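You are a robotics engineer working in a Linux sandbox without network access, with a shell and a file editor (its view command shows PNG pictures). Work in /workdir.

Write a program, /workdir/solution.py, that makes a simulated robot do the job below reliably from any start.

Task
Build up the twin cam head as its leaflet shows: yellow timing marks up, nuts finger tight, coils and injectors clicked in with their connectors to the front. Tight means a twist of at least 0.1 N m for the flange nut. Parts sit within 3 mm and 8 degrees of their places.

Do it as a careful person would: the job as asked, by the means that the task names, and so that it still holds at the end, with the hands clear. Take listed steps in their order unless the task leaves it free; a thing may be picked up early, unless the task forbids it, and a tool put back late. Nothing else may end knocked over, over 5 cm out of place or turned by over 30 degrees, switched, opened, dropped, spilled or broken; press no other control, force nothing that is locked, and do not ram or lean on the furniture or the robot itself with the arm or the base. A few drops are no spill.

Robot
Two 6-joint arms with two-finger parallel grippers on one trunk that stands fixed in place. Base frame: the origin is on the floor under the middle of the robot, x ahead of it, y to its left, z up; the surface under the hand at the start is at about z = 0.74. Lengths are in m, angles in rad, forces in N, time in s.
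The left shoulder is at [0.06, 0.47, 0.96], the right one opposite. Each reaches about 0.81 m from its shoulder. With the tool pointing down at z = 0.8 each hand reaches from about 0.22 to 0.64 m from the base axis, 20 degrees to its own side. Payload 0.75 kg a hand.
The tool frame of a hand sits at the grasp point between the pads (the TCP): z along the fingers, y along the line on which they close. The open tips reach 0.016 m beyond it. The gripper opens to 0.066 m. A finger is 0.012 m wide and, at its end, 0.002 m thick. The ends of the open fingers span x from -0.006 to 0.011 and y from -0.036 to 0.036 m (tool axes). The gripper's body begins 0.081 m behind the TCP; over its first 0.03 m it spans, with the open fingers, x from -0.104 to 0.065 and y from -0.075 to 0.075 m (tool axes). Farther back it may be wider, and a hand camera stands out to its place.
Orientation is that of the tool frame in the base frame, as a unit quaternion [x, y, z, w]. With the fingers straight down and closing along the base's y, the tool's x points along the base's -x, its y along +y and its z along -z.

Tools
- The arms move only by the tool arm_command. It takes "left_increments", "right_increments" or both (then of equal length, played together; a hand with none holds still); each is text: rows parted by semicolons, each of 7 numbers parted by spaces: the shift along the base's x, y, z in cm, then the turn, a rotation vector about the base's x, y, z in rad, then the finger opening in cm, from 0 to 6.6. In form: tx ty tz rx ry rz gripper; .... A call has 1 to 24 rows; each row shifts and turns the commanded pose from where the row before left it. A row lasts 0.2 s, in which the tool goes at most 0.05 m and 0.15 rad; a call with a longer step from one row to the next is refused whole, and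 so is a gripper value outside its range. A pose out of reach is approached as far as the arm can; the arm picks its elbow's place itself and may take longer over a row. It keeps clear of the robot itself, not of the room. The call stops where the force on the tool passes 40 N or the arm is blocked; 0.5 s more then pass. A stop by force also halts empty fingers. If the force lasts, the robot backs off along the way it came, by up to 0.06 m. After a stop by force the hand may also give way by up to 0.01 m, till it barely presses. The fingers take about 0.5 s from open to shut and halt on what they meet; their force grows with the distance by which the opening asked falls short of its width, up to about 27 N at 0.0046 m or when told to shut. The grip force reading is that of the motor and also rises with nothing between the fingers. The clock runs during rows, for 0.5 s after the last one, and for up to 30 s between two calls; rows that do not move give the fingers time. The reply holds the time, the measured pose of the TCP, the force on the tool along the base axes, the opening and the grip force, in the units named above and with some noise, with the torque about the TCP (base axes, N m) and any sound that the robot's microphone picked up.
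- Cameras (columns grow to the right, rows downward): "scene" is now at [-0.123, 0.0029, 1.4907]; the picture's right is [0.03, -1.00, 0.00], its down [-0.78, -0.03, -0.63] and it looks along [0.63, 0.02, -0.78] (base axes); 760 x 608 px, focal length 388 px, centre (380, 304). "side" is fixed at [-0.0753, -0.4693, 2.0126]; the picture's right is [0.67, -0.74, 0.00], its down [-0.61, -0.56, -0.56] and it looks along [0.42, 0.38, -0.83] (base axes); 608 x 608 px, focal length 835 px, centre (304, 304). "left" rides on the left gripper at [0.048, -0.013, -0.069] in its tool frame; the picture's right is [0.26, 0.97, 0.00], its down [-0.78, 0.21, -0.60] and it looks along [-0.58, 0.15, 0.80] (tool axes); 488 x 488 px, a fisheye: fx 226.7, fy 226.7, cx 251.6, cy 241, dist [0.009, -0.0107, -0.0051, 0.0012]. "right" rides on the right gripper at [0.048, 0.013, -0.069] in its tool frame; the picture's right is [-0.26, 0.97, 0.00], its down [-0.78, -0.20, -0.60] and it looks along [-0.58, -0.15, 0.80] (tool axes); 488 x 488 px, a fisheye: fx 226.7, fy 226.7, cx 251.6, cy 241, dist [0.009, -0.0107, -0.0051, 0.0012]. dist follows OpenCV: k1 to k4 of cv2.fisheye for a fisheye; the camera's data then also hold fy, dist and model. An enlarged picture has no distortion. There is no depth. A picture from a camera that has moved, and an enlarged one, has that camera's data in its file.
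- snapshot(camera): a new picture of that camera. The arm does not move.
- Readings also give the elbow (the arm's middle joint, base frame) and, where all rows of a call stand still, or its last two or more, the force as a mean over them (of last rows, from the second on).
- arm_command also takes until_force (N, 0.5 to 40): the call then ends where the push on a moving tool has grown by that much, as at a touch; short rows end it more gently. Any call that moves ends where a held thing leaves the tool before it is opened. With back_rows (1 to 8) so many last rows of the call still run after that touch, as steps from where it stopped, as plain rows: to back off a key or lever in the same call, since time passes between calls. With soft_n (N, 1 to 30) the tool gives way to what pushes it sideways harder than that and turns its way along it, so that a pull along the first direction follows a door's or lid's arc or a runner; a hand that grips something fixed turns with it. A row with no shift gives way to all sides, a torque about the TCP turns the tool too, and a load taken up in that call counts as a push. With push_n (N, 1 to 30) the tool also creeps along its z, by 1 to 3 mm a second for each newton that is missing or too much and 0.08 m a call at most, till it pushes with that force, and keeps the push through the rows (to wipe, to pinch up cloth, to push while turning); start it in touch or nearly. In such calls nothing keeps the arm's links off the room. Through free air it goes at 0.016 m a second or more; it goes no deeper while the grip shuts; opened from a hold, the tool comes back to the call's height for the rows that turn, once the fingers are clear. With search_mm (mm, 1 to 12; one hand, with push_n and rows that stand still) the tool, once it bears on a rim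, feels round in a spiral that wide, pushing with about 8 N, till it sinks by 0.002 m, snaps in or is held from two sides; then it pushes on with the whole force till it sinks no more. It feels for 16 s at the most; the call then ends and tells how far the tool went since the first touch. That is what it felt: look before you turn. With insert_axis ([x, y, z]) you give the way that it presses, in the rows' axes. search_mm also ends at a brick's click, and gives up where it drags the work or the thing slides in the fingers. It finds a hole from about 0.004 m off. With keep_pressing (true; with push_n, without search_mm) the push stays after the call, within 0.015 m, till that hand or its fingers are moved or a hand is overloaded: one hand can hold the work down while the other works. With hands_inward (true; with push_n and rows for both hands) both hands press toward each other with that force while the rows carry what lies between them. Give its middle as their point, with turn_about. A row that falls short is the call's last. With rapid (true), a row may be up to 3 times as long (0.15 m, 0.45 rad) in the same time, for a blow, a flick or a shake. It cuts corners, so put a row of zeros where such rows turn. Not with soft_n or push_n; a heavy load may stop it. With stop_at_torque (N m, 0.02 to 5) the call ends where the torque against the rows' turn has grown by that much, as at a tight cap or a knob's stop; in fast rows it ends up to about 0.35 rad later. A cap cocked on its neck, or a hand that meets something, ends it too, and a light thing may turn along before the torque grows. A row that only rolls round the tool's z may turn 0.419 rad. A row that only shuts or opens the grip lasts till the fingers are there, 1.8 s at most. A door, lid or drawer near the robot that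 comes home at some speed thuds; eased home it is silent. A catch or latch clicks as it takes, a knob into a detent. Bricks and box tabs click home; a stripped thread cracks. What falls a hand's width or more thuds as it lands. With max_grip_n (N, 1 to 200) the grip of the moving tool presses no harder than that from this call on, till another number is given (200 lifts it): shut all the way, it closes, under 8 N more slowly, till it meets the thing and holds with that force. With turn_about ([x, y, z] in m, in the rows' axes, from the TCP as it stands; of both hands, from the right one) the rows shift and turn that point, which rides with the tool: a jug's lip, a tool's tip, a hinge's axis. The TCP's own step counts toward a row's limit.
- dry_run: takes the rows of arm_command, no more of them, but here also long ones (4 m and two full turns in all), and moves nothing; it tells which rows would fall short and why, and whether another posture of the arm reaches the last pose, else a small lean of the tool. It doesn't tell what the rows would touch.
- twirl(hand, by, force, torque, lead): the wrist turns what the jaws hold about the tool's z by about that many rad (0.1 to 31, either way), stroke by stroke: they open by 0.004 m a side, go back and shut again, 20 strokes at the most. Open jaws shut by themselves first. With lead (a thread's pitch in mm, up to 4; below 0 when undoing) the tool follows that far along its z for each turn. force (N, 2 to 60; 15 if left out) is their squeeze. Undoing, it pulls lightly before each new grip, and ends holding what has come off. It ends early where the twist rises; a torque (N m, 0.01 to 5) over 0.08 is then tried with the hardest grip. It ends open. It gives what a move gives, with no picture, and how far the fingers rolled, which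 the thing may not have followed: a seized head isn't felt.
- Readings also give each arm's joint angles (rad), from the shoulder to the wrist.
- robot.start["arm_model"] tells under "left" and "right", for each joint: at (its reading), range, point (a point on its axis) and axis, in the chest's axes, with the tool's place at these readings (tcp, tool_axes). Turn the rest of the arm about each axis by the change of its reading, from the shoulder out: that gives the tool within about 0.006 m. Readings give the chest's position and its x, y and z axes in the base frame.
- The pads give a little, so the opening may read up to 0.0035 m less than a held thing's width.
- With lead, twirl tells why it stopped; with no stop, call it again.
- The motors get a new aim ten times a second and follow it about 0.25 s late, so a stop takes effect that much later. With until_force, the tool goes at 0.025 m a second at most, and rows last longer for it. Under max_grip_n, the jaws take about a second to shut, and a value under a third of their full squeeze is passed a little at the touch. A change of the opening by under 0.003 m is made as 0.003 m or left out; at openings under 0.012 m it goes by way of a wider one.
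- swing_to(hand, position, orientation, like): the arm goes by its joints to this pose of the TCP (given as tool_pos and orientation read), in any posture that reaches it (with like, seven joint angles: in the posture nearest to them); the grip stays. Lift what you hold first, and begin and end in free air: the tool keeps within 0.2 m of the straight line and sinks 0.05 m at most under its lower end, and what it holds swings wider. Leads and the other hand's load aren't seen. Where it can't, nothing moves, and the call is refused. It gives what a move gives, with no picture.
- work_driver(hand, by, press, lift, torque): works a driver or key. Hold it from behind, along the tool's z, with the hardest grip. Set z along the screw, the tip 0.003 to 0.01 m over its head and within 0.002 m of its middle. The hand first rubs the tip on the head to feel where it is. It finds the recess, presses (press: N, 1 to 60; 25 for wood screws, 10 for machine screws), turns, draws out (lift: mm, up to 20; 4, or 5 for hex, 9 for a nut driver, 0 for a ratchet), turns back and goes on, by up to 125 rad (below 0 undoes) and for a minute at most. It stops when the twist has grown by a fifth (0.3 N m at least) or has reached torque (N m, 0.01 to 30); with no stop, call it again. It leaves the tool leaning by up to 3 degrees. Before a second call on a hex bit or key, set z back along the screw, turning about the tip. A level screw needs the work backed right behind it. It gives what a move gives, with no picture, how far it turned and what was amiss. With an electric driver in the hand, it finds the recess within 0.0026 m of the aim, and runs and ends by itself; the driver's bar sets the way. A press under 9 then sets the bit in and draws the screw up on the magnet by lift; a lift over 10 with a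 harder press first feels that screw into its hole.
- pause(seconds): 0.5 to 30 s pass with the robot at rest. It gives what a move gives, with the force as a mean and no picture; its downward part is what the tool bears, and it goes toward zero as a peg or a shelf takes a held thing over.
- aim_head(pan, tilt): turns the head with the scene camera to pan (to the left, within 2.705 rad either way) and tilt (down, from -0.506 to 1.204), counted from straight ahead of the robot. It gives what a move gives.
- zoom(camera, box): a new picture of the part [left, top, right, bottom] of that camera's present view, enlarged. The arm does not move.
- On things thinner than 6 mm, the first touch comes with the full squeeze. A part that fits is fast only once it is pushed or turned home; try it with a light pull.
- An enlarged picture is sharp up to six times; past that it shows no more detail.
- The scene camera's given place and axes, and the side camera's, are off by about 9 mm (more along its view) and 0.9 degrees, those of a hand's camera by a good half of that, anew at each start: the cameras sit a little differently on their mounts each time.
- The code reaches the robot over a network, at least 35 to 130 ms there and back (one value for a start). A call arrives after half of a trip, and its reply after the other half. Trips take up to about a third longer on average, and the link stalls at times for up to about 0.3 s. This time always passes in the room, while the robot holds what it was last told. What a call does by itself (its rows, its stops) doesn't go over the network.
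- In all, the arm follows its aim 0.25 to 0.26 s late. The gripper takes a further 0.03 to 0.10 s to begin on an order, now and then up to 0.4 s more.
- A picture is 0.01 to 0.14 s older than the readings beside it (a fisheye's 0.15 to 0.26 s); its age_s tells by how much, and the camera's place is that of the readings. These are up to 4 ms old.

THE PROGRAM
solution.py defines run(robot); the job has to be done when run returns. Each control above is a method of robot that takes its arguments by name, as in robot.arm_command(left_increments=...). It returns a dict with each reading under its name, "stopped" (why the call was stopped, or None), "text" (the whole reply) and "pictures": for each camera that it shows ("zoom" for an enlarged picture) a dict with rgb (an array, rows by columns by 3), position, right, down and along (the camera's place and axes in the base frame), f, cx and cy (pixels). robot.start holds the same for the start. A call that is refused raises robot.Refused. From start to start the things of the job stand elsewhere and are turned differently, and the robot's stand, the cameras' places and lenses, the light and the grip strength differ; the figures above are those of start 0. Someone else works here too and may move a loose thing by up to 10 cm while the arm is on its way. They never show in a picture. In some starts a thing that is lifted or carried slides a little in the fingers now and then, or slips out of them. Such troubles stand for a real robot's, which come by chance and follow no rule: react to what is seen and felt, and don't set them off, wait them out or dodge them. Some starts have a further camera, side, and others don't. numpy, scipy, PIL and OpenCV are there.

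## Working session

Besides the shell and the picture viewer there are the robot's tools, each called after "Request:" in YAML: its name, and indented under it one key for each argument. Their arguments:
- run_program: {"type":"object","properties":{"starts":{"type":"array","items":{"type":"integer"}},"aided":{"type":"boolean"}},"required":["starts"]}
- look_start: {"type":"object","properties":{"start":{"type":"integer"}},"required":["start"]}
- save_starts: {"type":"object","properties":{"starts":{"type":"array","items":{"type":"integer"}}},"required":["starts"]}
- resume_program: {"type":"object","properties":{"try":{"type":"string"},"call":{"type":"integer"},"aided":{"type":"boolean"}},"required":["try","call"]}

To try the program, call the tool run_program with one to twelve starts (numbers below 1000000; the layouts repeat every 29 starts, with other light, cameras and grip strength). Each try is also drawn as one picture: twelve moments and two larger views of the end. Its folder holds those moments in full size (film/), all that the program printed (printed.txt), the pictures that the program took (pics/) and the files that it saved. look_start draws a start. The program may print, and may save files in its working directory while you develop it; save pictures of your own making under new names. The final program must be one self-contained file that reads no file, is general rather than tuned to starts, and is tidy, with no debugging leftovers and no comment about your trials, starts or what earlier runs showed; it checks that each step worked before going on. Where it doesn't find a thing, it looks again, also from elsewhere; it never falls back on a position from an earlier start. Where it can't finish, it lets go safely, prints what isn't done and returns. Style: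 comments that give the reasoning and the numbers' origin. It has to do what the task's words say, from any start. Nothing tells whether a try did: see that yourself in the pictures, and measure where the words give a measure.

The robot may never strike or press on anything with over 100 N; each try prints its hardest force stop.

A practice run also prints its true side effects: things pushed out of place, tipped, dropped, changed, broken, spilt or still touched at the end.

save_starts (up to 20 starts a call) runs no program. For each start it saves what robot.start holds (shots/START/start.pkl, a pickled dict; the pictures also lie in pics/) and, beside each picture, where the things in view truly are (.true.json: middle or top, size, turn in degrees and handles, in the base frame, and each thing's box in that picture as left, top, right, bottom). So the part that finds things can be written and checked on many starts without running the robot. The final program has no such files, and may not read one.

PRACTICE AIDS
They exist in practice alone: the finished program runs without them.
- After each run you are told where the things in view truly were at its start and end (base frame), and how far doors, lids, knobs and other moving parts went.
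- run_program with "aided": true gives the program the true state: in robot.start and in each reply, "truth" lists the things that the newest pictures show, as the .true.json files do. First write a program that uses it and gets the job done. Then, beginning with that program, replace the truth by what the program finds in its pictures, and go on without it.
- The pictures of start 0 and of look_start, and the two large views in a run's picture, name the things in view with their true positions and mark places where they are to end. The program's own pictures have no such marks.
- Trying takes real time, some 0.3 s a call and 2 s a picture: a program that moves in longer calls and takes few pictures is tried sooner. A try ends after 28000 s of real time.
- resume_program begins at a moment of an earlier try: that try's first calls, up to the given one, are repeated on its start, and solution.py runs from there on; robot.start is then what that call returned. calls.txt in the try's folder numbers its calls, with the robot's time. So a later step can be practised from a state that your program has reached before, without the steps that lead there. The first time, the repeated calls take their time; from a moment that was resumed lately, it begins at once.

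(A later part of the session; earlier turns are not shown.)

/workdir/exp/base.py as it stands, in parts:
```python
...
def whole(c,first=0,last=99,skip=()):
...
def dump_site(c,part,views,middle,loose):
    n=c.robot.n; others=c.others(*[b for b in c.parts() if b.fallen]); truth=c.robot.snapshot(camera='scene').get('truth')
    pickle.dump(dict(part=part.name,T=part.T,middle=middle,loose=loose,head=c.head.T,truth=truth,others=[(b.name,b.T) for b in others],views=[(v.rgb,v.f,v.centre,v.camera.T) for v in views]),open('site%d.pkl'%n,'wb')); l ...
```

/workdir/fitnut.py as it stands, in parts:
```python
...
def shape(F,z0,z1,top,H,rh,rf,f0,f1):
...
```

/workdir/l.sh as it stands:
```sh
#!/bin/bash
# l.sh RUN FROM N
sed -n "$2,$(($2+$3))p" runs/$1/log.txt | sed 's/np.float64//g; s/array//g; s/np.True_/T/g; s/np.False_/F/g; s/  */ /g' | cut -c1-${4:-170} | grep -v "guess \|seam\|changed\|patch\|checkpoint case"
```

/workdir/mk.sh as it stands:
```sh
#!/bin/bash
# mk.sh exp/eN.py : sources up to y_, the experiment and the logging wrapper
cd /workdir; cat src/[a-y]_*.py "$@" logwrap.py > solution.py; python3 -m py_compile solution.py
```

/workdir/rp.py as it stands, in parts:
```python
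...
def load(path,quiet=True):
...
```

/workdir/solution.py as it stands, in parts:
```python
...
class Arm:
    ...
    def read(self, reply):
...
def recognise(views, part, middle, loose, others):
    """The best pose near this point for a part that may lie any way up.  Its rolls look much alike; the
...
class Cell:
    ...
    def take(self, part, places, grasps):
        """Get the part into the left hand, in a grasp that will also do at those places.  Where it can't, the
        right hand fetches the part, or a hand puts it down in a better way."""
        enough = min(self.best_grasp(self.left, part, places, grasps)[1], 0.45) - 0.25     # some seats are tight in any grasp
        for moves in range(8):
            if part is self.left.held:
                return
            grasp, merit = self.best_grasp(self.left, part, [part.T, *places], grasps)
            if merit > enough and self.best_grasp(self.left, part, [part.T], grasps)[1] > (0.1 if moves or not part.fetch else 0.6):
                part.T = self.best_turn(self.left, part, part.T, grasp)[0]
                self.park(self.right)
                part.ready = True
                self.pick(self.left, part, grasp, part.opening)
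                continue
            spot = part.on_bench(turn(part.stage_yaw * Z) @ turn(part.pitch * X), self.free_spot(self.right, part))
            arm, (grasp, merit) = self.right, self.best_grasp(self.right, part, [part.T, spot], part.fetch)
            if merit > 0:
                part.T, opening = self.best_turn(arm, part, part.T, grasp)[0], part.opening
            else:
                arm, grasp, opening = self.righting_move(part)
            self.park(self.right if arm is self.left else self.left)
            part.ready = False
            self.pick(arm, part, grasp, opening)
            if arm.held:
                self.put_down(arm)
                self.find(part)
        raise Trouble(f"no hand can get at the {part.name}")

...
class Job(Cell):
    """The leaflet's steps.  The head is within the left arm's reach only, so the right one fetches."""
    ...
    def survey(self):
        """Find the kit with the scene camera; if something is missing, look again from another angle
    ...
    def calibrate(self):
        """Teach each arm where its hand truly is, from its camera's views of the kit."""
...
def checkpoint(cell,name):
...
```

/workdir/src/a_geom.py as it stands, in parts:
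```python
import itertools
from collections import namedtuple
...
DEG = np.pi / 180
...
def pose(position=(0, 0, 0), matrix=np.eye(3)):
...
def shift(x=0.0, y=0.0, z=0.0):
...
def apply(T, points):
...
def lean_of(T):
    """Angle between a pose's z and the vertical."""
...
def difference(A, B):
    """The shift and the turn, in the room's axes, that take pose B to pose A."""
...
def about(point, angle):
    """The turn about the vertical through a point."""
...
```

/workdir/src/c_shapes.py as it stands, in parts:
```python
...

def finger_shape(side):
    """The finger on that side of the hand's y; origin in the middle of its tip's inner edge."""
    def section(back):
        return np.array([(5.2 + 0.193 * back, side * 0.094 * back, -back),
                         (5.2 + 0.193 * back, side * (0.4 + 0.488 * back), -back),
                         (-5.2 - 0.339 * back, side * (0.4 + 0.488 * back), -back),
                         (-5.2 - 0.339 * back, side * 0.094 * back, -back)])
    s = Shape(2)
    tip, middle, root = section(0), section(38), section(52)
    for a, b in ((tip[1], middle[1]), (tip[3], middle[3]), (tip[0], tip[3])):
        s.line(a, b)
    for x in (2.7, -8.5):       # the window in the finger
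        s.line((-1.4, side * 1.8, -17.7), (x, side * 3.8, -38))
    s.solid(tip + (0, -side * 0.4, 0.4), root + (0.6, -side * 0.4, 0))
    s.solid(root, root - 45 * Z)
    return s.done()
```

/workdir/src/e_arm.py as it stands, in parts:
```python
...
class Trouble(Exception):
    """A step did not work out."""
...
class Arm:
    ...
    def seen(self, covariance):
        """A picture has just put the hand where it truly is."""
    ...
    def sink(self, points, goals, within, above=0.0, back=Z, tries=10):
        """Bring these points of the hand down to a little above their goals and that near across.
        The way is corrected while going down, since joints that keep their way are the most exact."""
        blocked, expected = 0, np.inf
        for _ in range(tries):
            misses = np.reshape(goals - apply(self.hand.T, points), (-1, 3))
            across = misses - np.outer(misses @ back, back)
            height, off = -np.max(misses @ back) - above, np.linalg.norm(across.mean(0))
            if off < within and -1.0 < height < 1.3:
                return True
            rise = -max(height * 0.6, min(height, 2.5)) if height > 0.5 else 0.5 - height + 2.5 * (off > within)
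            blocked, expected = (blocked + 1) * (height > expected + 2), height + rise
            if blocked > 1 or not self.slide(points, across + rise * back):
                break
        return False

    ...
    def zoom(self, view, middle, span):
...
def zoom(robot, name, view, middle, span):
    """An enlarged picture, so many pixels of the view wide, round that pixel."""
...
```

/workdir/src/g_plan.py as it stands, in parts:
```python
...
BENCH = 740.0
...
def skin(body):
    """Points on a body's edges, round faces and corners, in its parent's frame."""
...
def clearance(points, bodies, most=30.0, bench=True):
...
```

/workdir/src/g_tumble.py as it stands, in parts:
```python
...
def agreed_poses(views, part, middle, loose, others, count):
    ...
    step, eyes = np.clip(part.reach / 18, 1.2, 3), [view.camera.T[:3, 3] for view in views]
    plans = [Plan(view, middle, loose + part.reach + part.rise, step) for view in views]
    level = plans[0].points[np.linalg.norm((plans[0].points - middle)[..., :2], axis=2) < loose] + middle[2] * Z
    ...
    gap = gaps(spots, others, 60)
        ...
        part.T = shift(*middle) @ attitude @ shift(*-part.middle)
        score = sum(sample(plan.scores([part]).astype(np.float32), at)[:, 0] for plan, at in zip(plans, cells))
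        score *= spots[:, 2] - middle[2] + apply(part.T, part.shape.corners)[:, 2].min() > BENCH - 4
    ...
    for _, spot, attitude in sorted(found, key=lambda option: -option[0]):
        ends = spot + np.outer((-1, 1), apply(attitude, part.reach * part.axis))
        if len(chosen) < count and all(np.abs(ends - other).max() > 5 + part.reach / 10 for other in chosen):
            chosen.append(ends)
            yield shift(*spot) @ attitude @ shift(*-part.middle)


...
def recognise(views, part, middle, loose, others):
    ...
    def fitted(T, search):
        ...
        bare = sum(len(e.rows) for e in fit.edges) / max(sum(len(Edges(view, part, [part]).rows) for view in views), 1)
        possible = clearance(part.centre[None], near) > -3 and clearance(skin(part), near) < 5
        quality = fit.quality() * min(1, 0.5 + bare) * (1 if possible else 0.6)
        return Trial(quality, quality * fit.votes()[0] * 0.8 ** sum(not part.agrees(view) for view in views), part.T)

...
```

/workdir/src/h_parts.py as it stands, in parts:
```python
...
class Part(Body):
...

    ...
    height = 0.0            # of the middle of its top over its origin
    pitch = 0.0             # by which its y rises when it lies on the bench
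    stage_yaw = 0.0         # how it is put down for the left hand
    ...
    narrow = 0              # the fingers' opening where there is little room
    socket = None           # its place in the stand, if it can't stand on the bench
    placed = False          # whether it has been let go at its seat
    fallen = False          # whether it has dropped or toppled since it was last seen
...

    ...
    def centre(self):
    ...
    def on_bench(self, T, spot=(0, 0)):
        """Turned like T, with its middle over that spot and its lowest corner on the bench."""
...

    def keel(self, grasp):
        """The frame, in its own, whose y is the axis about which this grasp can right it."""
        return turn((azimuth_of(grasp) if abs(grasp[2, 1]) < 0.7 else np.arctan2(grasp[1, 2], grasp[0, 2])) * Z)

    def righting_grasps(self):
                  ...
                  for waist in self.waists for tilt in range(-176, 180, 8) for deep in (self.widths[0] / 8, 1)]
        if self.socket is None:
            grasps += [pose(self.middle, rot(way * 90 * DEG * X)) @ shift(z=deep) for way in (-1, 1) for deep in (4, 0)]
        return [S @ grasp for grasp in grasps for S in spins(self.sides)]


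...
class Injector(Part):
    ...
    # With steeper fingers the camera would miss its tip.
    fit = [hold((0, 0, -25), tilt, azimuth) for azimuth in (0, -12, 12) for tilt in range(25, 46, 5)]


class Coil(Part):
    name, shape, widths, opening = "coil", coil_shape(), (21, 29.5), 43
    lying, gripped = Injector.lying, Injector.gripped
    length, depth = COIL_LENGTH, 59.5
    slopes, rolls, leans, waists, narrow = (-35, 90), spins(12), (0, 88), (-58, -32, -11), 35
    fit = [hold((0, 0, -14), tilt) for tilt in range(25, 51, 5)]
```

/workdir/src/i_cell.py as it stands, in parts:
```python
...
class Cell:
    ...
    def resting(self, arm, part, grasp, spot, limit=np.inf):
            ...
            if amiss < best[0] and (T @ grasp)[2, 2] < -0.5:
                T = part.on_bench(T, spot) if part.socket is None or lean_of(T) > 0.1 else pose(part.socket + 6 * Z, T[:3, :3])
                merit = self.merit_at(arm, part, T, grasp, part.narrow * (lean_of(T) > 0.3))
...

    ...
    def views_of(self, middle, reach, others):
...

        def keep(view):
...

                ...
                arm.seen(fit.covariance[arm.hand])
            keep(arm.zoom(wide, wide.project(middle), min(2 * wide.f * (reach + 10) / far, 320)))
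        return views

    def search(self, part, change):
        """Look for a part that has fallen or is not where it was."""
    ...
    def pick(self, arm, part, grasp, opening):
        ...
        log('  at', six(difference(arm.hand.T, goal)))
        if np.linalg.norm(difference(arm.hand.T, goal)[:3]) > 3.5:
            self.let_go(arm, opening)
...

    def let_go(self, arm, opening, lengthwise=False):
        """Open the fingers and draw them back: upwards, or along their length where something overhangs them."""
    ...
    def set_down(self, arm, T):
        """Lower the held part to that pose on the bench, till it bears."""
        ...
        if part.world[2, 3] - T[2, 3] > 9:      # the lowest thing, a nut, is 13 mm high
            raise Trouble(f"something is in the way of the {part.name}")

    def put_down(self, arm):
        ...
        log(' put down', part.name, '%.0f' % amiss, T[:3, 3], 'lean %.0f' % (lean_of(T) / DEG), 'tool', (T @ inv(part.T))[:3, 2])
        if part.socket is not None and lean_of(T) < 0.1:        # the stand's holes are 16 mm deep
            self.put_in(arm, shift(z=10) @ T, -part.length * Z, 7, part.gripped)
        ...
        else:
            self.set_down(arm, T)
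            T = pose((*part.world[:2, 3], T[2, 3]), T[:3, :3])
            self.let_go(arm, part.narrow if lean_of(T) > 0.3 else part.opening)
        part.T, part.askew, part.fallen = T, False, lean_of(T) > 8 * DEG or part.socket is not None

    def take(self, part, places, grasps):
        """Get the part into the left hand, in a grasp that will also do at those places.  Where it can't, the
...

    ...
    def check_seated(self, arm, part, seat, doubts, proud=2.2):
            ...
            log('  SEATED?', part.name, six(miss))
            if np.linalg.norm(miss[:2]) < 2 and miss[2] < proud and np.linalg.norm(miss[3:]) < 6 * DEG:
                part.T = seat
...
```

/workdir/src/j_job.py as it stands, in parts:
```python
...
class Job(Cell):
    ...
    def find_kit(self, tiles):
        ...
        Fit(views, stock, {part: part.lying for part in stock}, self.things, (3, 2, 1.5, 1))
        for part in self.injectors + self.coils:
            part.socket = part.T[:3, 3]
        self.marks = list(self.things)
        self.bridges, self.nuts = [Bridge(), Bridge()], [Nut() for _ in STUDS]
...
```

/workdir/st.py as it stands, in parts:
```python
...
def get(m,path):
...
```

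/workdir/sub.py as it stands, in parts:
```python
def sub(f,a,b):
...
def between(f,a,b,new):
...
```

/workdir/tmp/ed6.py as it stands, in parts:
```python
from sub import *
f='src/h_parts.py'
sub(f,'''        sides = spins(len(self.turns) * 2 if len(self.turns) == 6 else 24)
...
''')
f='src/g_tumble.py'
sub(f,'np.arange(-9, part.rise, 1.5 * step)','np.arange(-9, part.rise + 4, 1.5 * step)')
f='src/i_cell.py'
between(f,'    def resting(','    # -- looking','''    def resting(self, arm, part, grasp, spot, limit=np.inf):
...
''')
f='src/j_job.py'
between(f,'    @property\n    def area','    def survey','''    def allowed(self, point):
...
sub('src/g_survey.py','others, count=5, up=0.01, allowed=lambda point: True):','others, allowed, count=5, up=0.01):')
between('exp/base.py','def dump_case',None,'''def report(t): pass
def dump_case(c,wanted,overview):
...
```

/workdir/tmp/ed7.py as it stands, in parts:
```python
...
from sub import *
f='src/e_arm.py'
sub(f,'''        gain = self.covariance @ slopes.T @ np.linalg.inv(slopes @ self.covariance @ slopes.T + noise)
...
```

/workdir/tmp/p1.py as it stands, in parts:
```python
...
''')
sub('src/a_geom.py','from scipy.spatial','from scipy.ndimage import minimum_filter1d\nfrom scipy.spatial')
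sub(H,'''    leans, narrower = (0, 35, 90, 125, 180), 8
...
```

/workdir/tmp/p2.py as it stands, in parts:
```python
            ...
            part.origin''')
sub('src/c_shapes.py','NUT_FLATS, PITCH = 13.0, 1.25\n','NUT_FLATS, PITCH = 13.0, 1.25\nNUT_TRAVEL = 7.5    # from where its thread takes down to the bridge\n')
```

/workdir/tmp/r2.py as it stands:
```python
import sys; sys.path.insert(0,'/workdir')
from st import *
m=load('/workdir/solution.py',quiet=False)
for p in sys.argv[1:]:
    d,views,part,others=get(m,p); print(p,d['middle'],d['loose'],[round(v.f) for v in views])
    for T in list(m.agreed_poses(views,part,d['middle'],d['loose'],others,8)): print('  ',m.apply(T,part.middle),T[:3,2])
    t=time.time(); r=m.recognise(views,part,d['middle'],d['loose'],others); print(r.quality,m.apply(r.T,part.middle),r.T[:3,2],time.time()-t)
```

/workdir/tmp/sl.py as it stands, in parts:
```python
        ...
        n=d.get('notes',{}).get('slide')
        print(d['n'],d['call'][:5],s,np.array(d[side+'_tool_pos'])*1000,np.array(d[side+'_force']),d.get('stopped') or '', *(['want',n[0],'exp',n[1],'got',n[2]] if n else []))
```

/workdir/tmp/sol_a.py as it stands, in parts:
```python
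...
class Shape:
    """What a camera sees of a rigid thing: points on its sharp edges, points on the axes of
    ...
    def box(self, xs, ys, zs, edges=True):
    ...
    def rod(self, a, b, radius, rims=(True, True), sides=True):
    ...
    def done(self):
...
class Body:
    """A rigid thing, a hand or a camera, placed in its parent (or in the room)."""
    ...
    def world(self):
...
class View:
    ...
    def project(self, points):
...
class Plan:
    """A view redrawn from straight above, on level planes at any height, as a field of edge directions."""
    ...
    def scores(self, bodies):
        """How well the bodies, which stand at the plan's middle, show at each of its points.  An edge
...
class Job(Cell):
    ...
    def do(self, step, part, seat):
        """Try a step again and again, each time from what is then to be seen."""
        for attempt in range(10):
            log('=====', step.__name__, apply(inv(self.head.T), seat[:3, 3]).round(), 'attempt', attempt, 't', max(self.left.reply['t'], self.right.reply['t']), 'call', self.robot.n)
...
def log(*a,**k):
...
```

```bash
cd /workdir && ./l.sh 060_start58 134 14 120; sed -i "s/d.get('stopped') or '',/d.get('stopped') or '', 'S%d'%d.get('notes',{}).get('surprise',(-1,))[0],/" tmp/sl.py; python3 - <<'E'
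import pickle,numpy as np
for r in range(58,64):
    L=pickle.load(open(f'runs/060_start{r}/log.pkl','rb'))
    for kind in (True,False):
        s=np.array([d['notes']['surprise'] for d in L if 'surprise' in d.get('notes',{}) and ('slide' in d['notes'])==kind])
        print(r,kind,len(s),np.percentile(s[:,0],[50,90,97,99]).round(1),(s[:,0]>40).mean().round(3),end=' | ')
    print()
E
```

```text
 SEATED? tappet [ 0.08 0.14 -0.16 -0.34 -0.34 0. ]
== checkpoint s01 call 193
===== fit_tappet [45. 26. 71.] attempt 0 t 351.3 call 193
 grasp tappet left merit 0.85 tool [ 0.5 0. -0.87] [ 3.46 0. 17. ]
 grasp tappet left merit 0.85 tool [ 0.5 0. -0.87] [ 3.46 0. 17. ]
 grasp tappet left merit 0.99 tool [ 0.17 0. -0.98] [ 1.58 0. 15.28]
 [v018] look tappet marks 0.84 part 0.85 0.85 [-0.16 0.08 0.16 -0.03 -0.08 0. ] hand [ 0.06 0.04 -0.03 -0.09 -0. -0.1 ]
 at [ 0.22 -1.52 5.28 -0.33 -0.1 -0.36]
TROUBLE the fingers do not get to the tappet ('v019', ([580., 429., 755.]), [(([581., 429., 755.]), 0, -90.0), (([581., 
===== fit_tappet [45. 26. 71.] attempt 1 t 380.5 call 207
 [site219] trials 0.87 0.75 0.39 0.25 0.30 0.26 0.27 0.54
58 True 140 [  3.   12.4  49.6 110.8] 0.043 | 58 False 445 [ 1.5  8.3 21.2 43.2] 0.016 | 
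59 True 407 [ 3.5 13.5 28.8 57.3] 0.02 | 59 False 742 [ 1.9  8.8 18.7 27.4] 0.005 | 
60 True 231 [ 4.7 21.6 30.9 48.1] 0.017 | 60 False 376 [ 2.8 11.8 23.8 55.7] 0.013 | 
61 True 302 [  5.2  23.3  66.  126.4] 0.066 | 61 False 379 [ 3.6 17.5 36.4 58.2] 0.021 | 
62 True 214 [ 3.1 13.7 26.7 44.5] 0.014 | 62 False 477 [ 1.9  6.9 13.8 21. ] 0.0 | 
63 True 195 [  2.9  16.   38.4 101.1] 0.031 | 63 False 325 [ 2.7 11.  25.2 35.2] 0.006 | 
```

```bash
cd /workdir && python3 tmp/sl.py 060_start58 197 206; grep -n "attempt" runs/060_start60/log.txt | sed -n '/^4[12]/p'; 
```

```text
198 arm_c 18 rows [ 316.5 -196.3 -192.4] [  6.5 -31.6  29. ] [582.7 425.1 805.4] [-7.4  2.2  2. ]  S1
199 pause  [582.7 425.1 805.4] [-7.6  1.9  2.5]  S-1
202 arm_c 6 rows [ -5.6   3.7 -19.2] [0.6 0.8 0.1] [581.5 425.7 791.2] [ 0.9 -0.6  3.3]  S3
203 arm_c 4 rows [ 0.3  1.3 -8. ] [0. 0. 0.] [581.9 425.5 784.3] [ 3.1 -1.1  3. ]  S4 want [ 0.2  1.3 -9. ] exp [-0.   0.4 -8.6] got [ 0.4 -0.2 -6.9]
204 arm_c 3 rows [ 0.3  1.2 -3.4] [0. 0. 0.] [581.9 425.5 781.5] [ 1.3 -0.3  2.1]  S8 want [-0.2  1.5 -4.9] exp [-0.1  1.4 -4.6] got [ 0.1 -0.  -2.8]
205 arm_c 3 rows [0. 0. 0.] [0. 0. 0.] [581.9 425.5 781.5] [ 2.9 -1.   2.9]  S-1
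206 arm_c 8 rows [ 8.  -2.3 46.7] [-0.5 -1.9 -0.3] [582.2 427.1 808.6] [ 1.3 -0.5 -4.4]  S4
415:===== fit_tappet [-45. -26.  71.] attempt 0 t 1065.3 call 616
424:===== fit_tappet [-45. -26.  71.] attempt 1 t 1092.1 call 630
```

```bash
cd /workdir && cat > tmp/ed8.py <<'E'
import sys; sys.path.insert(0,'/workdir')
from sub import *
f='src/e_arm.py'
sub(f,"blocked, expected = (blocked + 1) * (height > expected + 2), height + rise","blocked, expected = (blocked + 1) * (height > expected), height + rise / 5 if rise < -2 else np.inf")
f='src/h_parts.py'
sub(f,"    socket = None           # its place in the stand, if it can't stand on the bench\n","")
sub(f,"    pitch = 0.0 ","    length = 0.0            # by which it reaches below its origin\n    pitch = 0.0 ")
sub(f,"        if self.socket is None:\n","        if not self.length:\n")
sub(f,'''    def keel(self, grasp):
        """The frame''','''    def sketch(self, views):
        """The views and the shape that serve best for a first, coarse search."""
        return views, self.shape

    def collides(self, others):
        """Whether it would lie inside another thing.  The fixtures' holes are not drawn, so there only its middle counts."""
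        cores = apply(self.T, [middle for _, _, middle, _ in self.shape.solids])
        return min(clearance(self.centre[None], others), clearance(cores, [b for b in others if isinstance(b, Part)])) < -3

    def keel(self, grasp):
        """The frame''')
sub(f,'''for azimuth in (0, -12, 12) for tilt in range(25, 46, 5)]
''','''for azimuth in (0, -12, 12) for tilt in range(25, 46, 5)]

    def sketch(self, views):
        """Its many short edges blur into each other, but its body is the one green thing about."""
        green, body = [copy.copy(view) for view in views], Shape(2)
        for view in green:
            r, g, b = np.dsplit(view.smooth, 3)
            view.smooth = np.repeat(np.clip(1000 * ((g - np.maximum(r, b)) / (g + 15) - 0.08), 0, 150), 3, 2)
        body.rod(-45.4 * Z, -11.8 * Z, 8.85)
        return green, body.done()
''')
sub('src/a_geom.py','import itertools','import copy\nimport itertools')
f='src/g_tumble.py'
sub(f,'''    plans = [Plan(view, middle, loose''','''    views, shape = part.sketch(views)
    plans = [Plan(view, middle, loose''')
sub(f,"plan.scores([part])",'plan.scores([Body("", part.T, shape)])')
sub(f,'''        ends = spot + np.outer((-1, 1), apply(attitude, part.reach * part.axis))
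        if len(chosen) < count and all(np.abs(ends - other).max() > 5 + part.reach / 10 for other in chosen):
            chosen.append(ends)
            yield shift(*spot) @ attitude @ shift(*-part.middle)
''','''        part.T = shift(*spot) @ attitude @ shift(*-part.middle)
        ends = spot + np.outer((-1, 1), apply(attitude, part.reach * part.axis))
        if len(chosen) < count and all(np.abs(ends - e).max() > 5 + part.reach / 10 for e in chosen) and not part.collides(others):
            chosen.append(ends)
            yield part.T
''')
sub(f,'''        possible = clearance(part.centre[None], near) > -3 and clearance(skin(part), near) < 5
        quality = fit.quality() * min(1, 0.5 + bare) * (1 if possible else 0.6)
''','''        quality = fit.quality() * min(1, 0.5 + bare) * (1 if clearance(skin(part), near) < 5 else 0.6) * (not part.collides(near))
''')
f='src/i_cell.py'
sub(f,"T = part.on_bench(T, spot) if part.socket is None or lean_of(T) > 0.1 else pose(part.socket + 6 * Z, T[:3, :3])","T = part.on_bench(T, spot)")
sub(f,"            keep(arm.zoom(wide, wide.project(middle), min(2 * wide.f * (reach + 10) / far, 320)))","            span = 2 * wide.f * (reach + 10) / far\n            keep(arm.zoom(wide, wide.project(middle), span) if span < 235 else wide)        # a wider zoom shows less than the fisheye")
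between(f,"        if part.socket is not None and lean_of(T) < 0.1: ","    def take(self",'''        self.set_down(arm, T)
        T = pose((*part.world[:2, 3], T[2, 3]), T[:3, :3])
        self.let_go(arm, part.narrow if lean_of(T) > 0.3 else part.opening, lengthwise=bool(part.length))
        part.T, part.askew, part.fallen = T, False, lean_of(T) > 8 * DEG or bool(part.length)      # a tall one may topple

''')
sub(f,'''            raise Trouble(f"something is in the way''','''            self.things.append(Body("something", pose((*part.centre[:2], BENCH)), lump_shape()))
            raise Trouble(f"something is in the way''')
sub(f,"and miss[2] < proud and","and -3 < miss[2] < proud and")
sub(f,"        if np.linalg.norm(difference(arm.hand.T, goal)[:3]) > 3.5:","        if np.linalg.norm(difference(arm.hand.T, goal)[:3]) > max(3.5, part.widths[0] / 5 * (not part.ready)):")
sub('src/c_shapes.py','def finger_shape','''def lump_shape():
    """It stands for a thing that was felt but not seen."""
    s = Shape(10)
    s.box((-25, 25), (-25, 25), (0, 30))
    return s.done()


def finger_shape''')
sub('src/j_job.py','''        for part in self.injectors + self.coils:
            part.socket = part.T[:3, 3]
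''','')
sub('exp/base.py','v.centre,v.camera.T) for','v.centre,v.camera.T,v.dist) for')
E
cat sub.py; python3 tmp/ed8.py; grep -n socket src/*.py; sed -n '/def put_down/,/def take/p' src/i_cell.py; ./mk.sh exp/base.py exp/full.py;  python3 tmp/r2.py 060_start58/site1478 060_start63/site567
```

```text
def sub(f,a,b):
    s=open(f).read(); assert s.count(a)==1,(f,a,s.count(a)); open(f,'w').write(s.replace(a,b))
def between(f,a,b,new):
    s=open(f).read(); i=s.index(a); j=s.index(b,i) if b else len(s); open(f,'w').write(s[:i]+new+s[j:])
    def put_down(self, arm):
        """Put what the hand holds on the bench, or in its place in the stand, as nearly upright as it can."""
        part = arm.held
        if part.weight > 3:     # the shoulder can lift that much only nearer to itself
            arm.go(shift(x=min(0, 480 - part.centre[0]), z=10) @ arm.hand.T, pace=10)
        amiss, T = self.resting(arm, part, inv(part.T), self.free_spot(arm, part))
        if T is None:
            raise Trouble(f"there is no way to put the {part.name} down")
        log(' put down', part.name, '%.0f' % amiss, T[:3, 3], 'lean %.0f' % (lean_of(T) / DEG), 'tool', (T @ inv(part.T))[:3, 2])
        self.set_down(arm, T)
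        T = pose((*part.world[:2, 3], T[2, 3]), T[:3, :3])
        self.let_go(arm, part.narrow if lean_of(T) > 0.3 else part.opening, lengthwise=bool(part.length))
        part.T, part.askew, part.fallen = T, False, lean_of(T) > 8 * DEG or bool(part.length)      # a tall one may topple

    def take(self, part, places, grasps):
060_start58/site1478 [643.18 510.11 762.  ] 63.94355130413347 [2712, 273, 271]
   [623.87 504.94 753.  ] [ 0.38  0.91 -0.16]
   [612.36 514.53 753.  ] [-0.3  -0.94  0.16]
   [614.28 516.44 753.  ] [-0.54 -0.84  0.  ]
   [612.36 514.53 753.  ] [-0.3  -0.94 -0.16]
   [623.87 504.94 753.  ] [0.38 0.91 0.16]
   [618.12 506.73 758.68] [ 0.56  0.69 -0.45]
   [611.44 518.26 755.84] [-0.49 -0.74  0.45]
   [610.5  516.25 758.68] [-0.2  -0.93 -0.31]
   trials 0.46 0.62 0.40 0.34 0.50 0.41 0.36 0.25
0.7353352304552673 [625.26 510.14 750.99] [-0.39 -0.91  0.17] 4.172284126281738
060_start63/site567 [524.66 266.37 754.  ] 29.74554456082344 [2197, 442, 431]
   [528.3  257.98 756.37] [0.47 0.88 0.  ]
   [518.85 267.43 756.37] [-0.32 -0.95  0.  ]
   [520.74 269.31 756.37] [-0.57 -0.8   0.16]
   [530.18 259.87 756.37] [0.21 0.96 0.16]
   [525.84 257.01 759.21] [ 0.53  0.79 -0.31]
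   [516.44 268.3  759.21] [-0.13 -0.98 -0.16]
   [518.32 270.18 759.21] [-0.57 -0.69  0.45]
   [518.32 268.3  759.21] [-0.39 -0.87 -0.31]
   trials 0.40 0.52 0.33 0.26 0.41 0.27 0.40 0.36
0.6978749791529384 [531.58 263.19 756.12] [-0.39 -0.92 -0.01] 3.533071756362915
```

```bash
cd /workdir && sed -i 's/"""Put what the hand holds on the bench, or in its place in the stand, as nearly upright as it can."""/"""Put what the hand holds on the bench, as nearly upright as it can."""/' src/i_cell.py; cat > tmp/r4.py <<'E'
import sys,re; sys.path.insert(0,'/workdir')
from st import *
m=load('/workdir/solution.py'); name=sys.argv[1]; seen=[]
for run in sys.argv[2:]:
    L=open(f'/workdir/runs/{run}/log.txt').read(); seen=[]
    for n,q in re.findall(r'\[site(\d+)\]   trials[^\n]*\n[^\n]*-> (\d\.\d+)',L):
        d,views,part,others=get(m,f'{run}/site{n}')
        if d['part']!=name or any(np.linalg.norm(np.r_[d['middle'],d['loose']]-s)<25 for s in seen): continue
        seen.append(np.r_[d['middle'],d['loose']]); t=time.time()
        r=m.recognise(views,part,d['middle'],d['loose'],others)
        if max(float(q),r.quality)>0.4: print(run[-2:],n,'%d'%d['loose'],q,'%.2f'%r.quality,m.apply(r.T,part.middle).round(),r.T[:3,2],'%.0fs'%(time.time()-t),flush=True)
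E
python3 tmp/r4.py injector 060_start{58,59,60} > tmp/o1 & python3 tmp/r4.py injector 060_start{61,62,63} > tmp/o2; wait; cat tmp/o1 tmp/o2
```

```text
58 1147 20 0.70 0.70 [653. 489. 775.] [-0.08 -0.04  1.  ] 3s
58 1478 63 0.59 0.74 [625. 510. 751.] [-0.39 -0.91  0.17] 4s
58 1501 140 0.67 0.73 [626. 510. 750.] [-0.38 -0.91  0.17] 10s
58 1517 20 0.55 0.00 [663. 462. 778.] [-0.19 -0.35  0.92] 2s
58 1564 120 0.00 0.54 [644. 441. 787.] [-0.11 -0.07  0.99] 7s
58 1575 140 0.00 0.71 [626. 510. 751.] [-0.39 -0.91  0.17] 8s
59 631 36 0.68 0.68 [567. 546. 748.] [-0.94 -0.34 -0.  ] 5s
59 666 33 0.57 0.57 [390. 340. 748.] [ 0.47 -0.88 -0.  ] 5s
59 759 20 0.70 0.70 [636. 496. 776.] [0.04 0.01 1.  ] 3s
59 845 27 0.53 0.00 [466.  96. 839.] [-0.08 -0.96 -0.26] 3s
59 856 140 0.45 0.47 [709. 407. 762.] [ 0.67  0.41 -0.62] 12s
59 883 20 0.70 0.00 [498.  85. 818.] [-0.17  0.31  0.93] 2s
59 909 27 0.63 0.62 [378. 258. 748.] [ 0.99 -0.16 -0.01] 4s
59 953 140 0.00 0.69 [378. 258. 749.] [ 0.99 -0.13 -0.08] 9s
60 872 30 0.00 0.65 [471. 219. 748.] [-0.89 -0.45 -0.02] 4s
60 895 41 0.53 0.00 [655. 460. 775.] [ 0.36 -0.91  0.21] 3s
60 906 140 0.00 0.68 [474. 221. 743.] [-0.89 -0.46 -0.02] 9s
60 966 20 0.68 0.68 [660. 494. 775.] [0.02 0.01 1.  ] 3s
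60 1085 46 0.78 0.77 [657. 491. 774.] [-0.08 -0.    1.  ] 4s
61 502 20 0.67 0.67 [641. 488. 776.] [0.02 0.   1.  ] 4s
61 578 29 0.73 0.74 [445. 275. 748.] [-1.    0.06 -0.01] 4s
61 598 30 0.71 0.70 [447. 366. 749.] [-0.99 -0.11  0.01] 6s
61 631 32 0.69 0.69 [389. 340. 749.] [ 0.47 -0.88 -0.01] 5s
61 731 20 0.69 0.68 [643. 438. 775.] [ 0.02 -0.    1.  ] 3s
61 791 22 0.66 0.66 [644. 438. 775.] [0. 0. 1.] 3s
62 596 20 0.72 0.70 [651. 490. 776.] [0.02 0.01 1.  ] 3s
62 622 35 0.69 0.00 [647. 451. 778.] [ 0.42 -0.89  0.17] 2s
62 699 29 0.42 0.35 [489.  78. 822.] [0.27 0.06 0.96] 3s
62 712 36 0.78 0.78 [254. 616. 752.] [-0.92  0.03  0.4 ] 3s
62 752 27 0.78 0.77 [309. 525. 748.] [ 0.95  0.33 -0.  ] 3s
62 786 26 0.70 0.70 [392. 341. 749.] [ 0.93 -0.38 -0.  ] 3s
62 872 30 0.70 0.70 [448. 416. 748.] [ 0.89 -0.45  0.01] 3s
63 567 29 0.00 0.70 [532. 263. 756.] [-0.39 -0.92 -0.01] 4s
63 601 140 0.00 0.55 [521. 267. 752.] [-0.5  -0.84  0.2 ] 11s
63 950 27 0.77 0.78 [431. 392. 748.] [-0.82 -0.58 -0.01] 4s
63 989 28 0.71 0.70 [390. 340. 748.] [ 0.92 -0.38 -0.01] 4s
63 1038 29 0.68 0.68 [662. 443. 775.] [0. 0. 1.] 3s
```

```bash
cd /workdir && python3 - <<'E'
import sys; sys.path.insert(0,'/workdir')
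from sub import *
sub('src/h_parts.py','''        cores = apply(self.T, [middle for _, _, middle, _ in self.shape.solids])
        return min(clearance(self.centre[None], others), clearance(cores, [b for b in others if isinstance(b, Part)])) < -3
''','''        parts = [b for b in others if isinstance(b, Part)]
        return min(clearance(self.centre[None], others), clearance(skin(self), parts, bench=False)) < -3.5
''')
E
cat > exp/dC.py <<'E'
CHANCE.update(injector=1,coil=1)
def experiment(robot):
    c=Job(robot); c.survey(); c.calibrate(); checkpoint(c,'cal'); whole(c,16,19)
E
./mk.sh exp/base.py exp/slip.py exp/dC.py && sed -i 's/for attempt in range(10):/for attempt in range(4):/; s/for moves in range(8):/for moves in range(5):/' solution.py
```

```text
(no output)
```

Request:
run_program:
  starts: [64,65,66,67]

```text
start 64: the program ran to its end; ended at 1399 s after 745 calls; force stops 0; side effects: none; picture: runs/061_start64/film.png
truly, at the start (base frame, m): bucket tappet middle [0.525, 0.325, 0.755], turned -90.0 degrees; bucket tappet middle [0.525, 0.377, 0.755], turned -90.0 degrees; bucket tappet middle [0.525, 0.429, 0.755], turned -90.0 degrees; bucket tappet middle [0.525, 0.481, 0.755], turned -90.0 degrees; bucket tappet middle [0.581, 0.325, 0.755], turned -90.0 degrees; bucket tappet middle [0.581, 0.377, 0.755], turned -90.0 degrees; bucket tappet middle [0.581, 0.429, 0.755], turned -90.0 degrees; bucket tappet middle [0.581, 0.481, 0.755], turned -90.0 degrees; blue banded camshaft middle [0.619, -0.18, 0.773], turned -90.0 degrees; red banded camshaft middle [0.683, -0.18, 0.773], turned -90.0 degrees; bearing bridge middle [0.452, -0.143, 0.749], turned -11.0 degrees; bearing bridge middle [0.552, -0.128, 0.749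], turned -3.0 degrees; flange nut middle [0.552, -0.242, 0.746], turned -109.0 degrees; flange nut middle [0.508, -0.203, 0.746], turned -100.0 degrees; flange nut middle [0.41, -0.251, 0.746], turned -121.0 degrees; flange nut middle [0.559, -0.326, 0.746], turned -81.0 degrees
truly, at the end (base frame, m): bucket tappet middle [0.525, 0.326, 0.755], turned -79.0 degrees; bucket tappet middle [0.525, 0.377, 0.755], turned -90.0 degrees; bucket tappet middle [0.525, 0.429, 0.755], turned -90.0 degrees; bucket tappet middle [0.525, 0.481, 0.755], turned -90.0 degrees; bucket tappet middle [0.581, 0.325, 0.755], turned -90.0 degrees; bucket tappet middle [0.581, 0.377, 0.755], turned -90.0 degrees; bucket tappet middle [0.581, 0.429, 0.755], turned -90.0 degrees; bucket tappet middle [0.581, 0.481, 0.755], turned -90.0 degrees; blue banded camshaft middle [0.619, -0.18, 0.773], turned -90.0 degrees; red banded camshaft middle [0.683, -0.18, 0.773], turned -90.0 degrees; bearing bridge middle [0.452, -0.143, 0.749], turned -11.0 degrees; bearing bridge middle [0.552, -0.128, 0.749], turned -3.0 degrees; flange nut middle [0.552, -0.242, 0.746], turned -109.0 degrees; flange nut middle [0.508, -0.203, 0.746], turned -100.0 degrees; flange nut middle [0.41, -0.251, 0.746], turned -121.0 degrees; flange nut middle [0.559, -0.326, 0.746], turned -81.0 degrees
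FAILED 16 the injector could not be fitted
FAILED 18 the coil could not be fitted
NOT DONE [16, 18]

start 65: the program ran to its end; ended at 1176 s after 670 calls; force stops 0; side effects: none; picture: runs/061_start65/film.png
truly, at the start (base frame, m): bucket tappet middle [0.525, 0.325, 0.755], turned -90.0 degrees; bucket tappet middle [0.525, 0.377, 0.755], turned -90.0 degrees; bucket tappet middle [0.525, 0.429, 0.755], turned -90.0 degrees; bucket tappet middle [0.525, 0.481, 0.755], turned -90.0 degrees; bucket tappet middle [0.581, 0.325, 0.755], turned -90.0 degrees; bucket tappet middle [0.581, 0.377, 0.755], turned -90.0 degrees; bucket tappet middle [0.581, 0.429, 0.755], turned -90.0 degrees; bucket tappet middle [0.581, 0.481, 0.755], turned -90.0 degrees; blue banded camshaft middle [0.619, -0.18, 0.773], turned -90.0 degrees; red banded camshaft middle [0.683, -0.18, 0.773], turned -90.0 degrees; bearing bridge middle [0.436, -0.138, 0.749], turned 5.0 degrees; bearing bridge middle [0.496, -0.116, 0.749], turned -11.0 degrees; flange nut middle [0.559, -0.261, 0.746], turned -110.0 degrees; flange nut middle [0.557, -0.314, 0.746], turned -115.0 degrees; flange nut middle [0.463, -0.278, 0.746], turned -112.0 degrees; flange nut middle [0.407, -0.303, 0.746], turned -55.0 degrees
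truly, at the end (base frame, m): bucket tappet middle [0.525, 0.325, 0.755], turned -90.0 degrees; bucket tappet middle [0.524, 0.377, 0.755], turned -88.0 degrees; bucket tappet middle [0.524, 0.43, 0.755], turned -91.0 degrees; bucket tappet middle [0.525, 0.481, 0.755], turned -90.0 degrees; bucket tappet middle [0.581, 0.324, 0.755], turned -96.0 degrees; bucket tappet middle [0.588, 0.392, 0.761], turned -177.0 degrees; bucket tappet middle [0.581, 0.429, 0.755], turned -90.0 degrees; bucket tappet middle [0.581, 0.481, 0.755], turned -90.0 degrees; blue banded camshaft middle [0.619, -0.18, 0.773], turned -90.0 degrees; red banded camshaft middle [0.683, -0.18, 0.773], turned -90.0 degrees; bearing bridge middle [0.436, -0.138, 0.749], turned 5.0 degrees; bearing bridge middle [0.496, -0.116, 0.749], turned -11.0 degrees; flange nut middle [0.559, -0.261, 0.746], turned -110.0 degrees; flange nut middle [0.557, -0.314, 0.746], turned -115.0 degrees; flange nut middle [0.463, -0.278, 0.746], turned -112.0 degrees; flange nut middle [0.407, -0.303, 0.746], turned -55.0 degrees
ALL DONE []

start 66: the program ran to its end; ended at 696 s after 398 calls; force stops 1, the hardest at 40 N; side effects: none; picture: runs/061_start66/film.png
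truly, at the start (base frame, m): bucket tappet middle [0.525, 0.325, 0.755], turned -90.0 degrees; bucket tappet middle [0.525, 0.377, 0.755], turned -90.0 degrees; bucket tappet middle [0.525, 0.429, 0.755], turned -90.0 degrees; bucket tappet middle [0.525, 0.481, 0.755], turned -90.0 degrees; bucket tappet middle [0.581, 0.325, 0.755], turned -90.0 degrees; bucket tappet middle [0.581, 0.377, 0.755], turned -90.0 degrees; bucket tappet middle [0.581, 0.429, 0.755], turned -90.0 degrees; bucket tappet middle [0.581, 0.481, 0.755], turned -90.0 degrees; blue banded camshaft middle [0.619, -0.18, 0.773], turned -90.0 degrees; red banded camshaft middle [0.683, -0.18, 0.773], turned -90.0 degrees; bearing bridge middle [0.555, -0.102, 0.749], turned 5.0 degrees; bearing bridge middle [0.445, -0.106, 0.749], turned -34.0 degrees; flange nut middle [0.489, -0.213, 0.746], turned -97.0 degrees; flange nut middle [0.561, -0.292, 0.746], turned -107.0 degrees; flange nut middle [0.408, -0.205, 0.746], turned -89.0 degrees; flange nut middle [0.494, -0.292, 0.746], turned -63.0 degrees
truly, at the end (base frame, m): bucket tappet middle [0.525, 0.324, 0.755], turned -90.0 degrees; bucket tappet middle [0.525, 0.378, 0.755], turned -92.0 degrees; bucket tappet middle [0.526, 0.429, 0.755], turned -88.0 degrees; bucket tappet middle [0.525, 0.481, 0.755], turned -90.0 degrees; bucket tappet middle [0.581, 0.325, 0.755], turned -91.0 degrees; bucket tappet middle [0.582, 0.378, 0.755], turned -90.0 degrees; bucket tappet middle [0.581, 0.429, 0.755], turned -90.0 degrees; bucket tappet middle [0.581, 0.481, 0.755], turned -90.0 degrees; blue banded camshaft middle [0.619, -0.18, 0.773], turned -90.0 degrees; red banded camshaft middle [0.683, -0.18, 0.773], turned -90.0 degrees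; bearing bridge middle [0.555, -0.102, 0.749], turned 5.0 degrees; bearing bridge middle [0.445, -0.106, 0.749], turned -34.0 degrees; flange nut middle [0.489, -0.213, 0.746], turned -97.0 degrees; flange nut middle [0.561, -0.292, 0.746], turned -107.0 degrees; flange nut middle [0.408, -0.205, 0.746], turned -89.0 degrees; flange nut middle [0.494, -0.292, 0.746], turned -63.0 degrees
FAILED 17 the injector could not be fitted
NOT DONE [17]

start 67: the program ran to its end; ended at 1022 s after 574 calls; force stops 0; side effects: none; picture: runs/061_start67/film.png
truly, at the start (base frame, m): bucket tappet middle [0.525, 0.325, 0.755], turned -90.0 degrees; bucket tappet middle [0.525, 0.377, 0.755], turned -90.0 degrees; bucket tappet middle [0.525, 0.429, 0.755], turned -90.0 degrees; bucket tappet middle [0.525, 0.481, 0.755], turned -90.0 degrees; bucket tappet middle [0.581, 0.325, 0.755], turned -90.0 degrees; bucket tappet middle [0.581, 0.377, 0.755], turned -90.0 degrees; bucket tappet middle [0.581, 0.429, 0.755], turned -90.0 degrees; bucket tappet middle [0.581, 0.481, 0.755], turned -90.0 degrees; blue banded camshaft middle [0.619, -0.18, 0.773], turned -90.0 degrees; red banded camshaft middle [0.683, -0.18, 0.773], turned -90.0 degrees; bearing bridge middle [0.431, -0.138, 0.749], turned 8.0 degrees; bearing bridge middle [0.549, -0.109, 0.749], turned -4.0 degrees; flange nut middle [0.444, -0.254, 0.746], turned -87.0 degrees; flange nut middle [0.492, -0.218, 0.746], turned -100.0 degrees; flange nut middle [0.545, -0.265, 0.746], turned -77.0 degrees; flange nut middle [0.538, -0.338, 0.746], turned -63.0 degrees
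truly, at the end (base frame, m): bucket tappet middle [0.525, 0.324, 0.755], turned -89.0 degrees; bucket tappet middle [0.524, 0.378, 0.755], turned -96.0 degrees; bucket tappet middle [0.525, 0.429, 0.755], turned -90.0 degrees; bucket tappet middle [0.525, 0.481, 0.755], turned -90.0 degrees; bucket tappet middle [0.581, 0.325, 0.755], turned -90.0 degrees; bucket tappet middle [0.582, 0.377, 0.755], turned -92.0 degrees; bucket tappet middle [0.581, 0.429, 0.755], turned -90.0 degrees; bucket tappet middle [0.581, 0.481, 0.755], turned -90.0 degrees; blue banded camshaft middle [0.619, -0.18, 0.773], turned -90.0 degrees; red banded camshaft middle [0.683, -0.18, 0.773], turned -90.0 degrees; bearing bridge middle [0.431, -0.138, 0.749], turned 8.0 degrees; bearing bridge middle [0.549, -0.109, 0.749], turned -4.0 degrees; flange nut middle [0.444, -0.254, 0.746], turned -87.0 degrees; flange nut middle [0.492, -0.218, 0.746], turned -100.0 degrees; flange nut middle [0.545, -0.265, 0.746], turned -77.0 degrees; flange nut middle [0.538, -0.338, 0.746], turned -63.0 degrees
ALL DONE []
```

```bash
cd /workdir && df -h . | tail -1 && ls runs | tail -8 && wc -l src/*.py && python3 ep.py 061_start{64,65,66,67}
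```

```text
/dev/vda        252G   57G   25G  70% /
060_start60
060_start61
060_start62
060_start63
061_start64
061_start65
061_start66
061_start67
    91 src/a_geom.py
   361 src/b_vision.py
   198 src/c_shapes.py
    58 src/d_kin.py
   419 src/e_arm.py
    56 src/f_look.py
   106 src/g_plan.py
   122 src/g_survey.py
    85 src/g_tumble.py
   215 src/h_parts.py
   448 src/i_cell.py
   325 src/j_job.py
    18 src/z_run.py
  2502 total
64 L39 injector from 492,211,905 F.73(418,272,748|90) put90 F.70(390,342,748|91) put0 F.66(414,393,749|89) put90 F.72(389,340,748|91) put90 F.69(391,339,749|91) put90 F.70(388,338,748|91) NH F.69(388,338,749|91) NG F.68(388,339,749|91) put90 F.68(392,336,748|91) put90 F.68(388,337,748|90) put90 F.69(388,337,749|90) put90 F.69(390,336,748|90) NW **FAILED**
64 L301 injector from 656,438,835 F.67(652,444,775|0)
64 L348 coil from 490,279,914 NS NS NS **FAILED**
64 L410 coil from 658,324,880 F.84(649,324,797|0)
65 L32 injector from 654,474,835 F.71(646,429,775|0)
65 L105 injector from 406,503,834 F.65(464,478,748|91) put0 F.66(390,280,748|91) put0 F.69(406,409,749|91) put90 F.69(387,340,749|91) NW F.67(389,274,749|90) put0 F.72(392,340,772|0)
65 L256 coil from 529,297,906 F.74(546,366,768|75) F.73(584,382,761|90) F.80(521,420,755|0) put0 F.71(390,339,793|0)
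65 L367 coil from 653,314,878 F.85(645,316,797|0)
66 L32 injector from 655,497,835 F.75(645,497,775|0) STOP put0 F.72(390,340,772|0)
66 L112 injector from 568,367,935 F.74(545,349,755|91) NH F.72(545,349,755|91) NH F.72(545,349,755|90) NH **FAILED**
66 L162 coil from 657,401,877 F.83(648,398,797|0)
66 L219 coil from 502,283,1001 F.66(486,396,759|83) F.78(524,440,755|0) put0 F.76(385,343,793|0)
67 L34 injector from 487,201,901 F.72(646,429,775|0)
67 L97 injector from 492,69,879 F.70(486,69,819|0)
67 L154 coil from 486,263,1001 F.73(525,350,769|73) F.66(579,366,755|0) put0 F.72(391,336,793|0)
67 L243 coil from 533,217,998 F.75(442,342,762|87) put0 slip F.67(366,291,754|87) slip F.69(365,292,754|87) put0 F.70(391,340,793|0)
```

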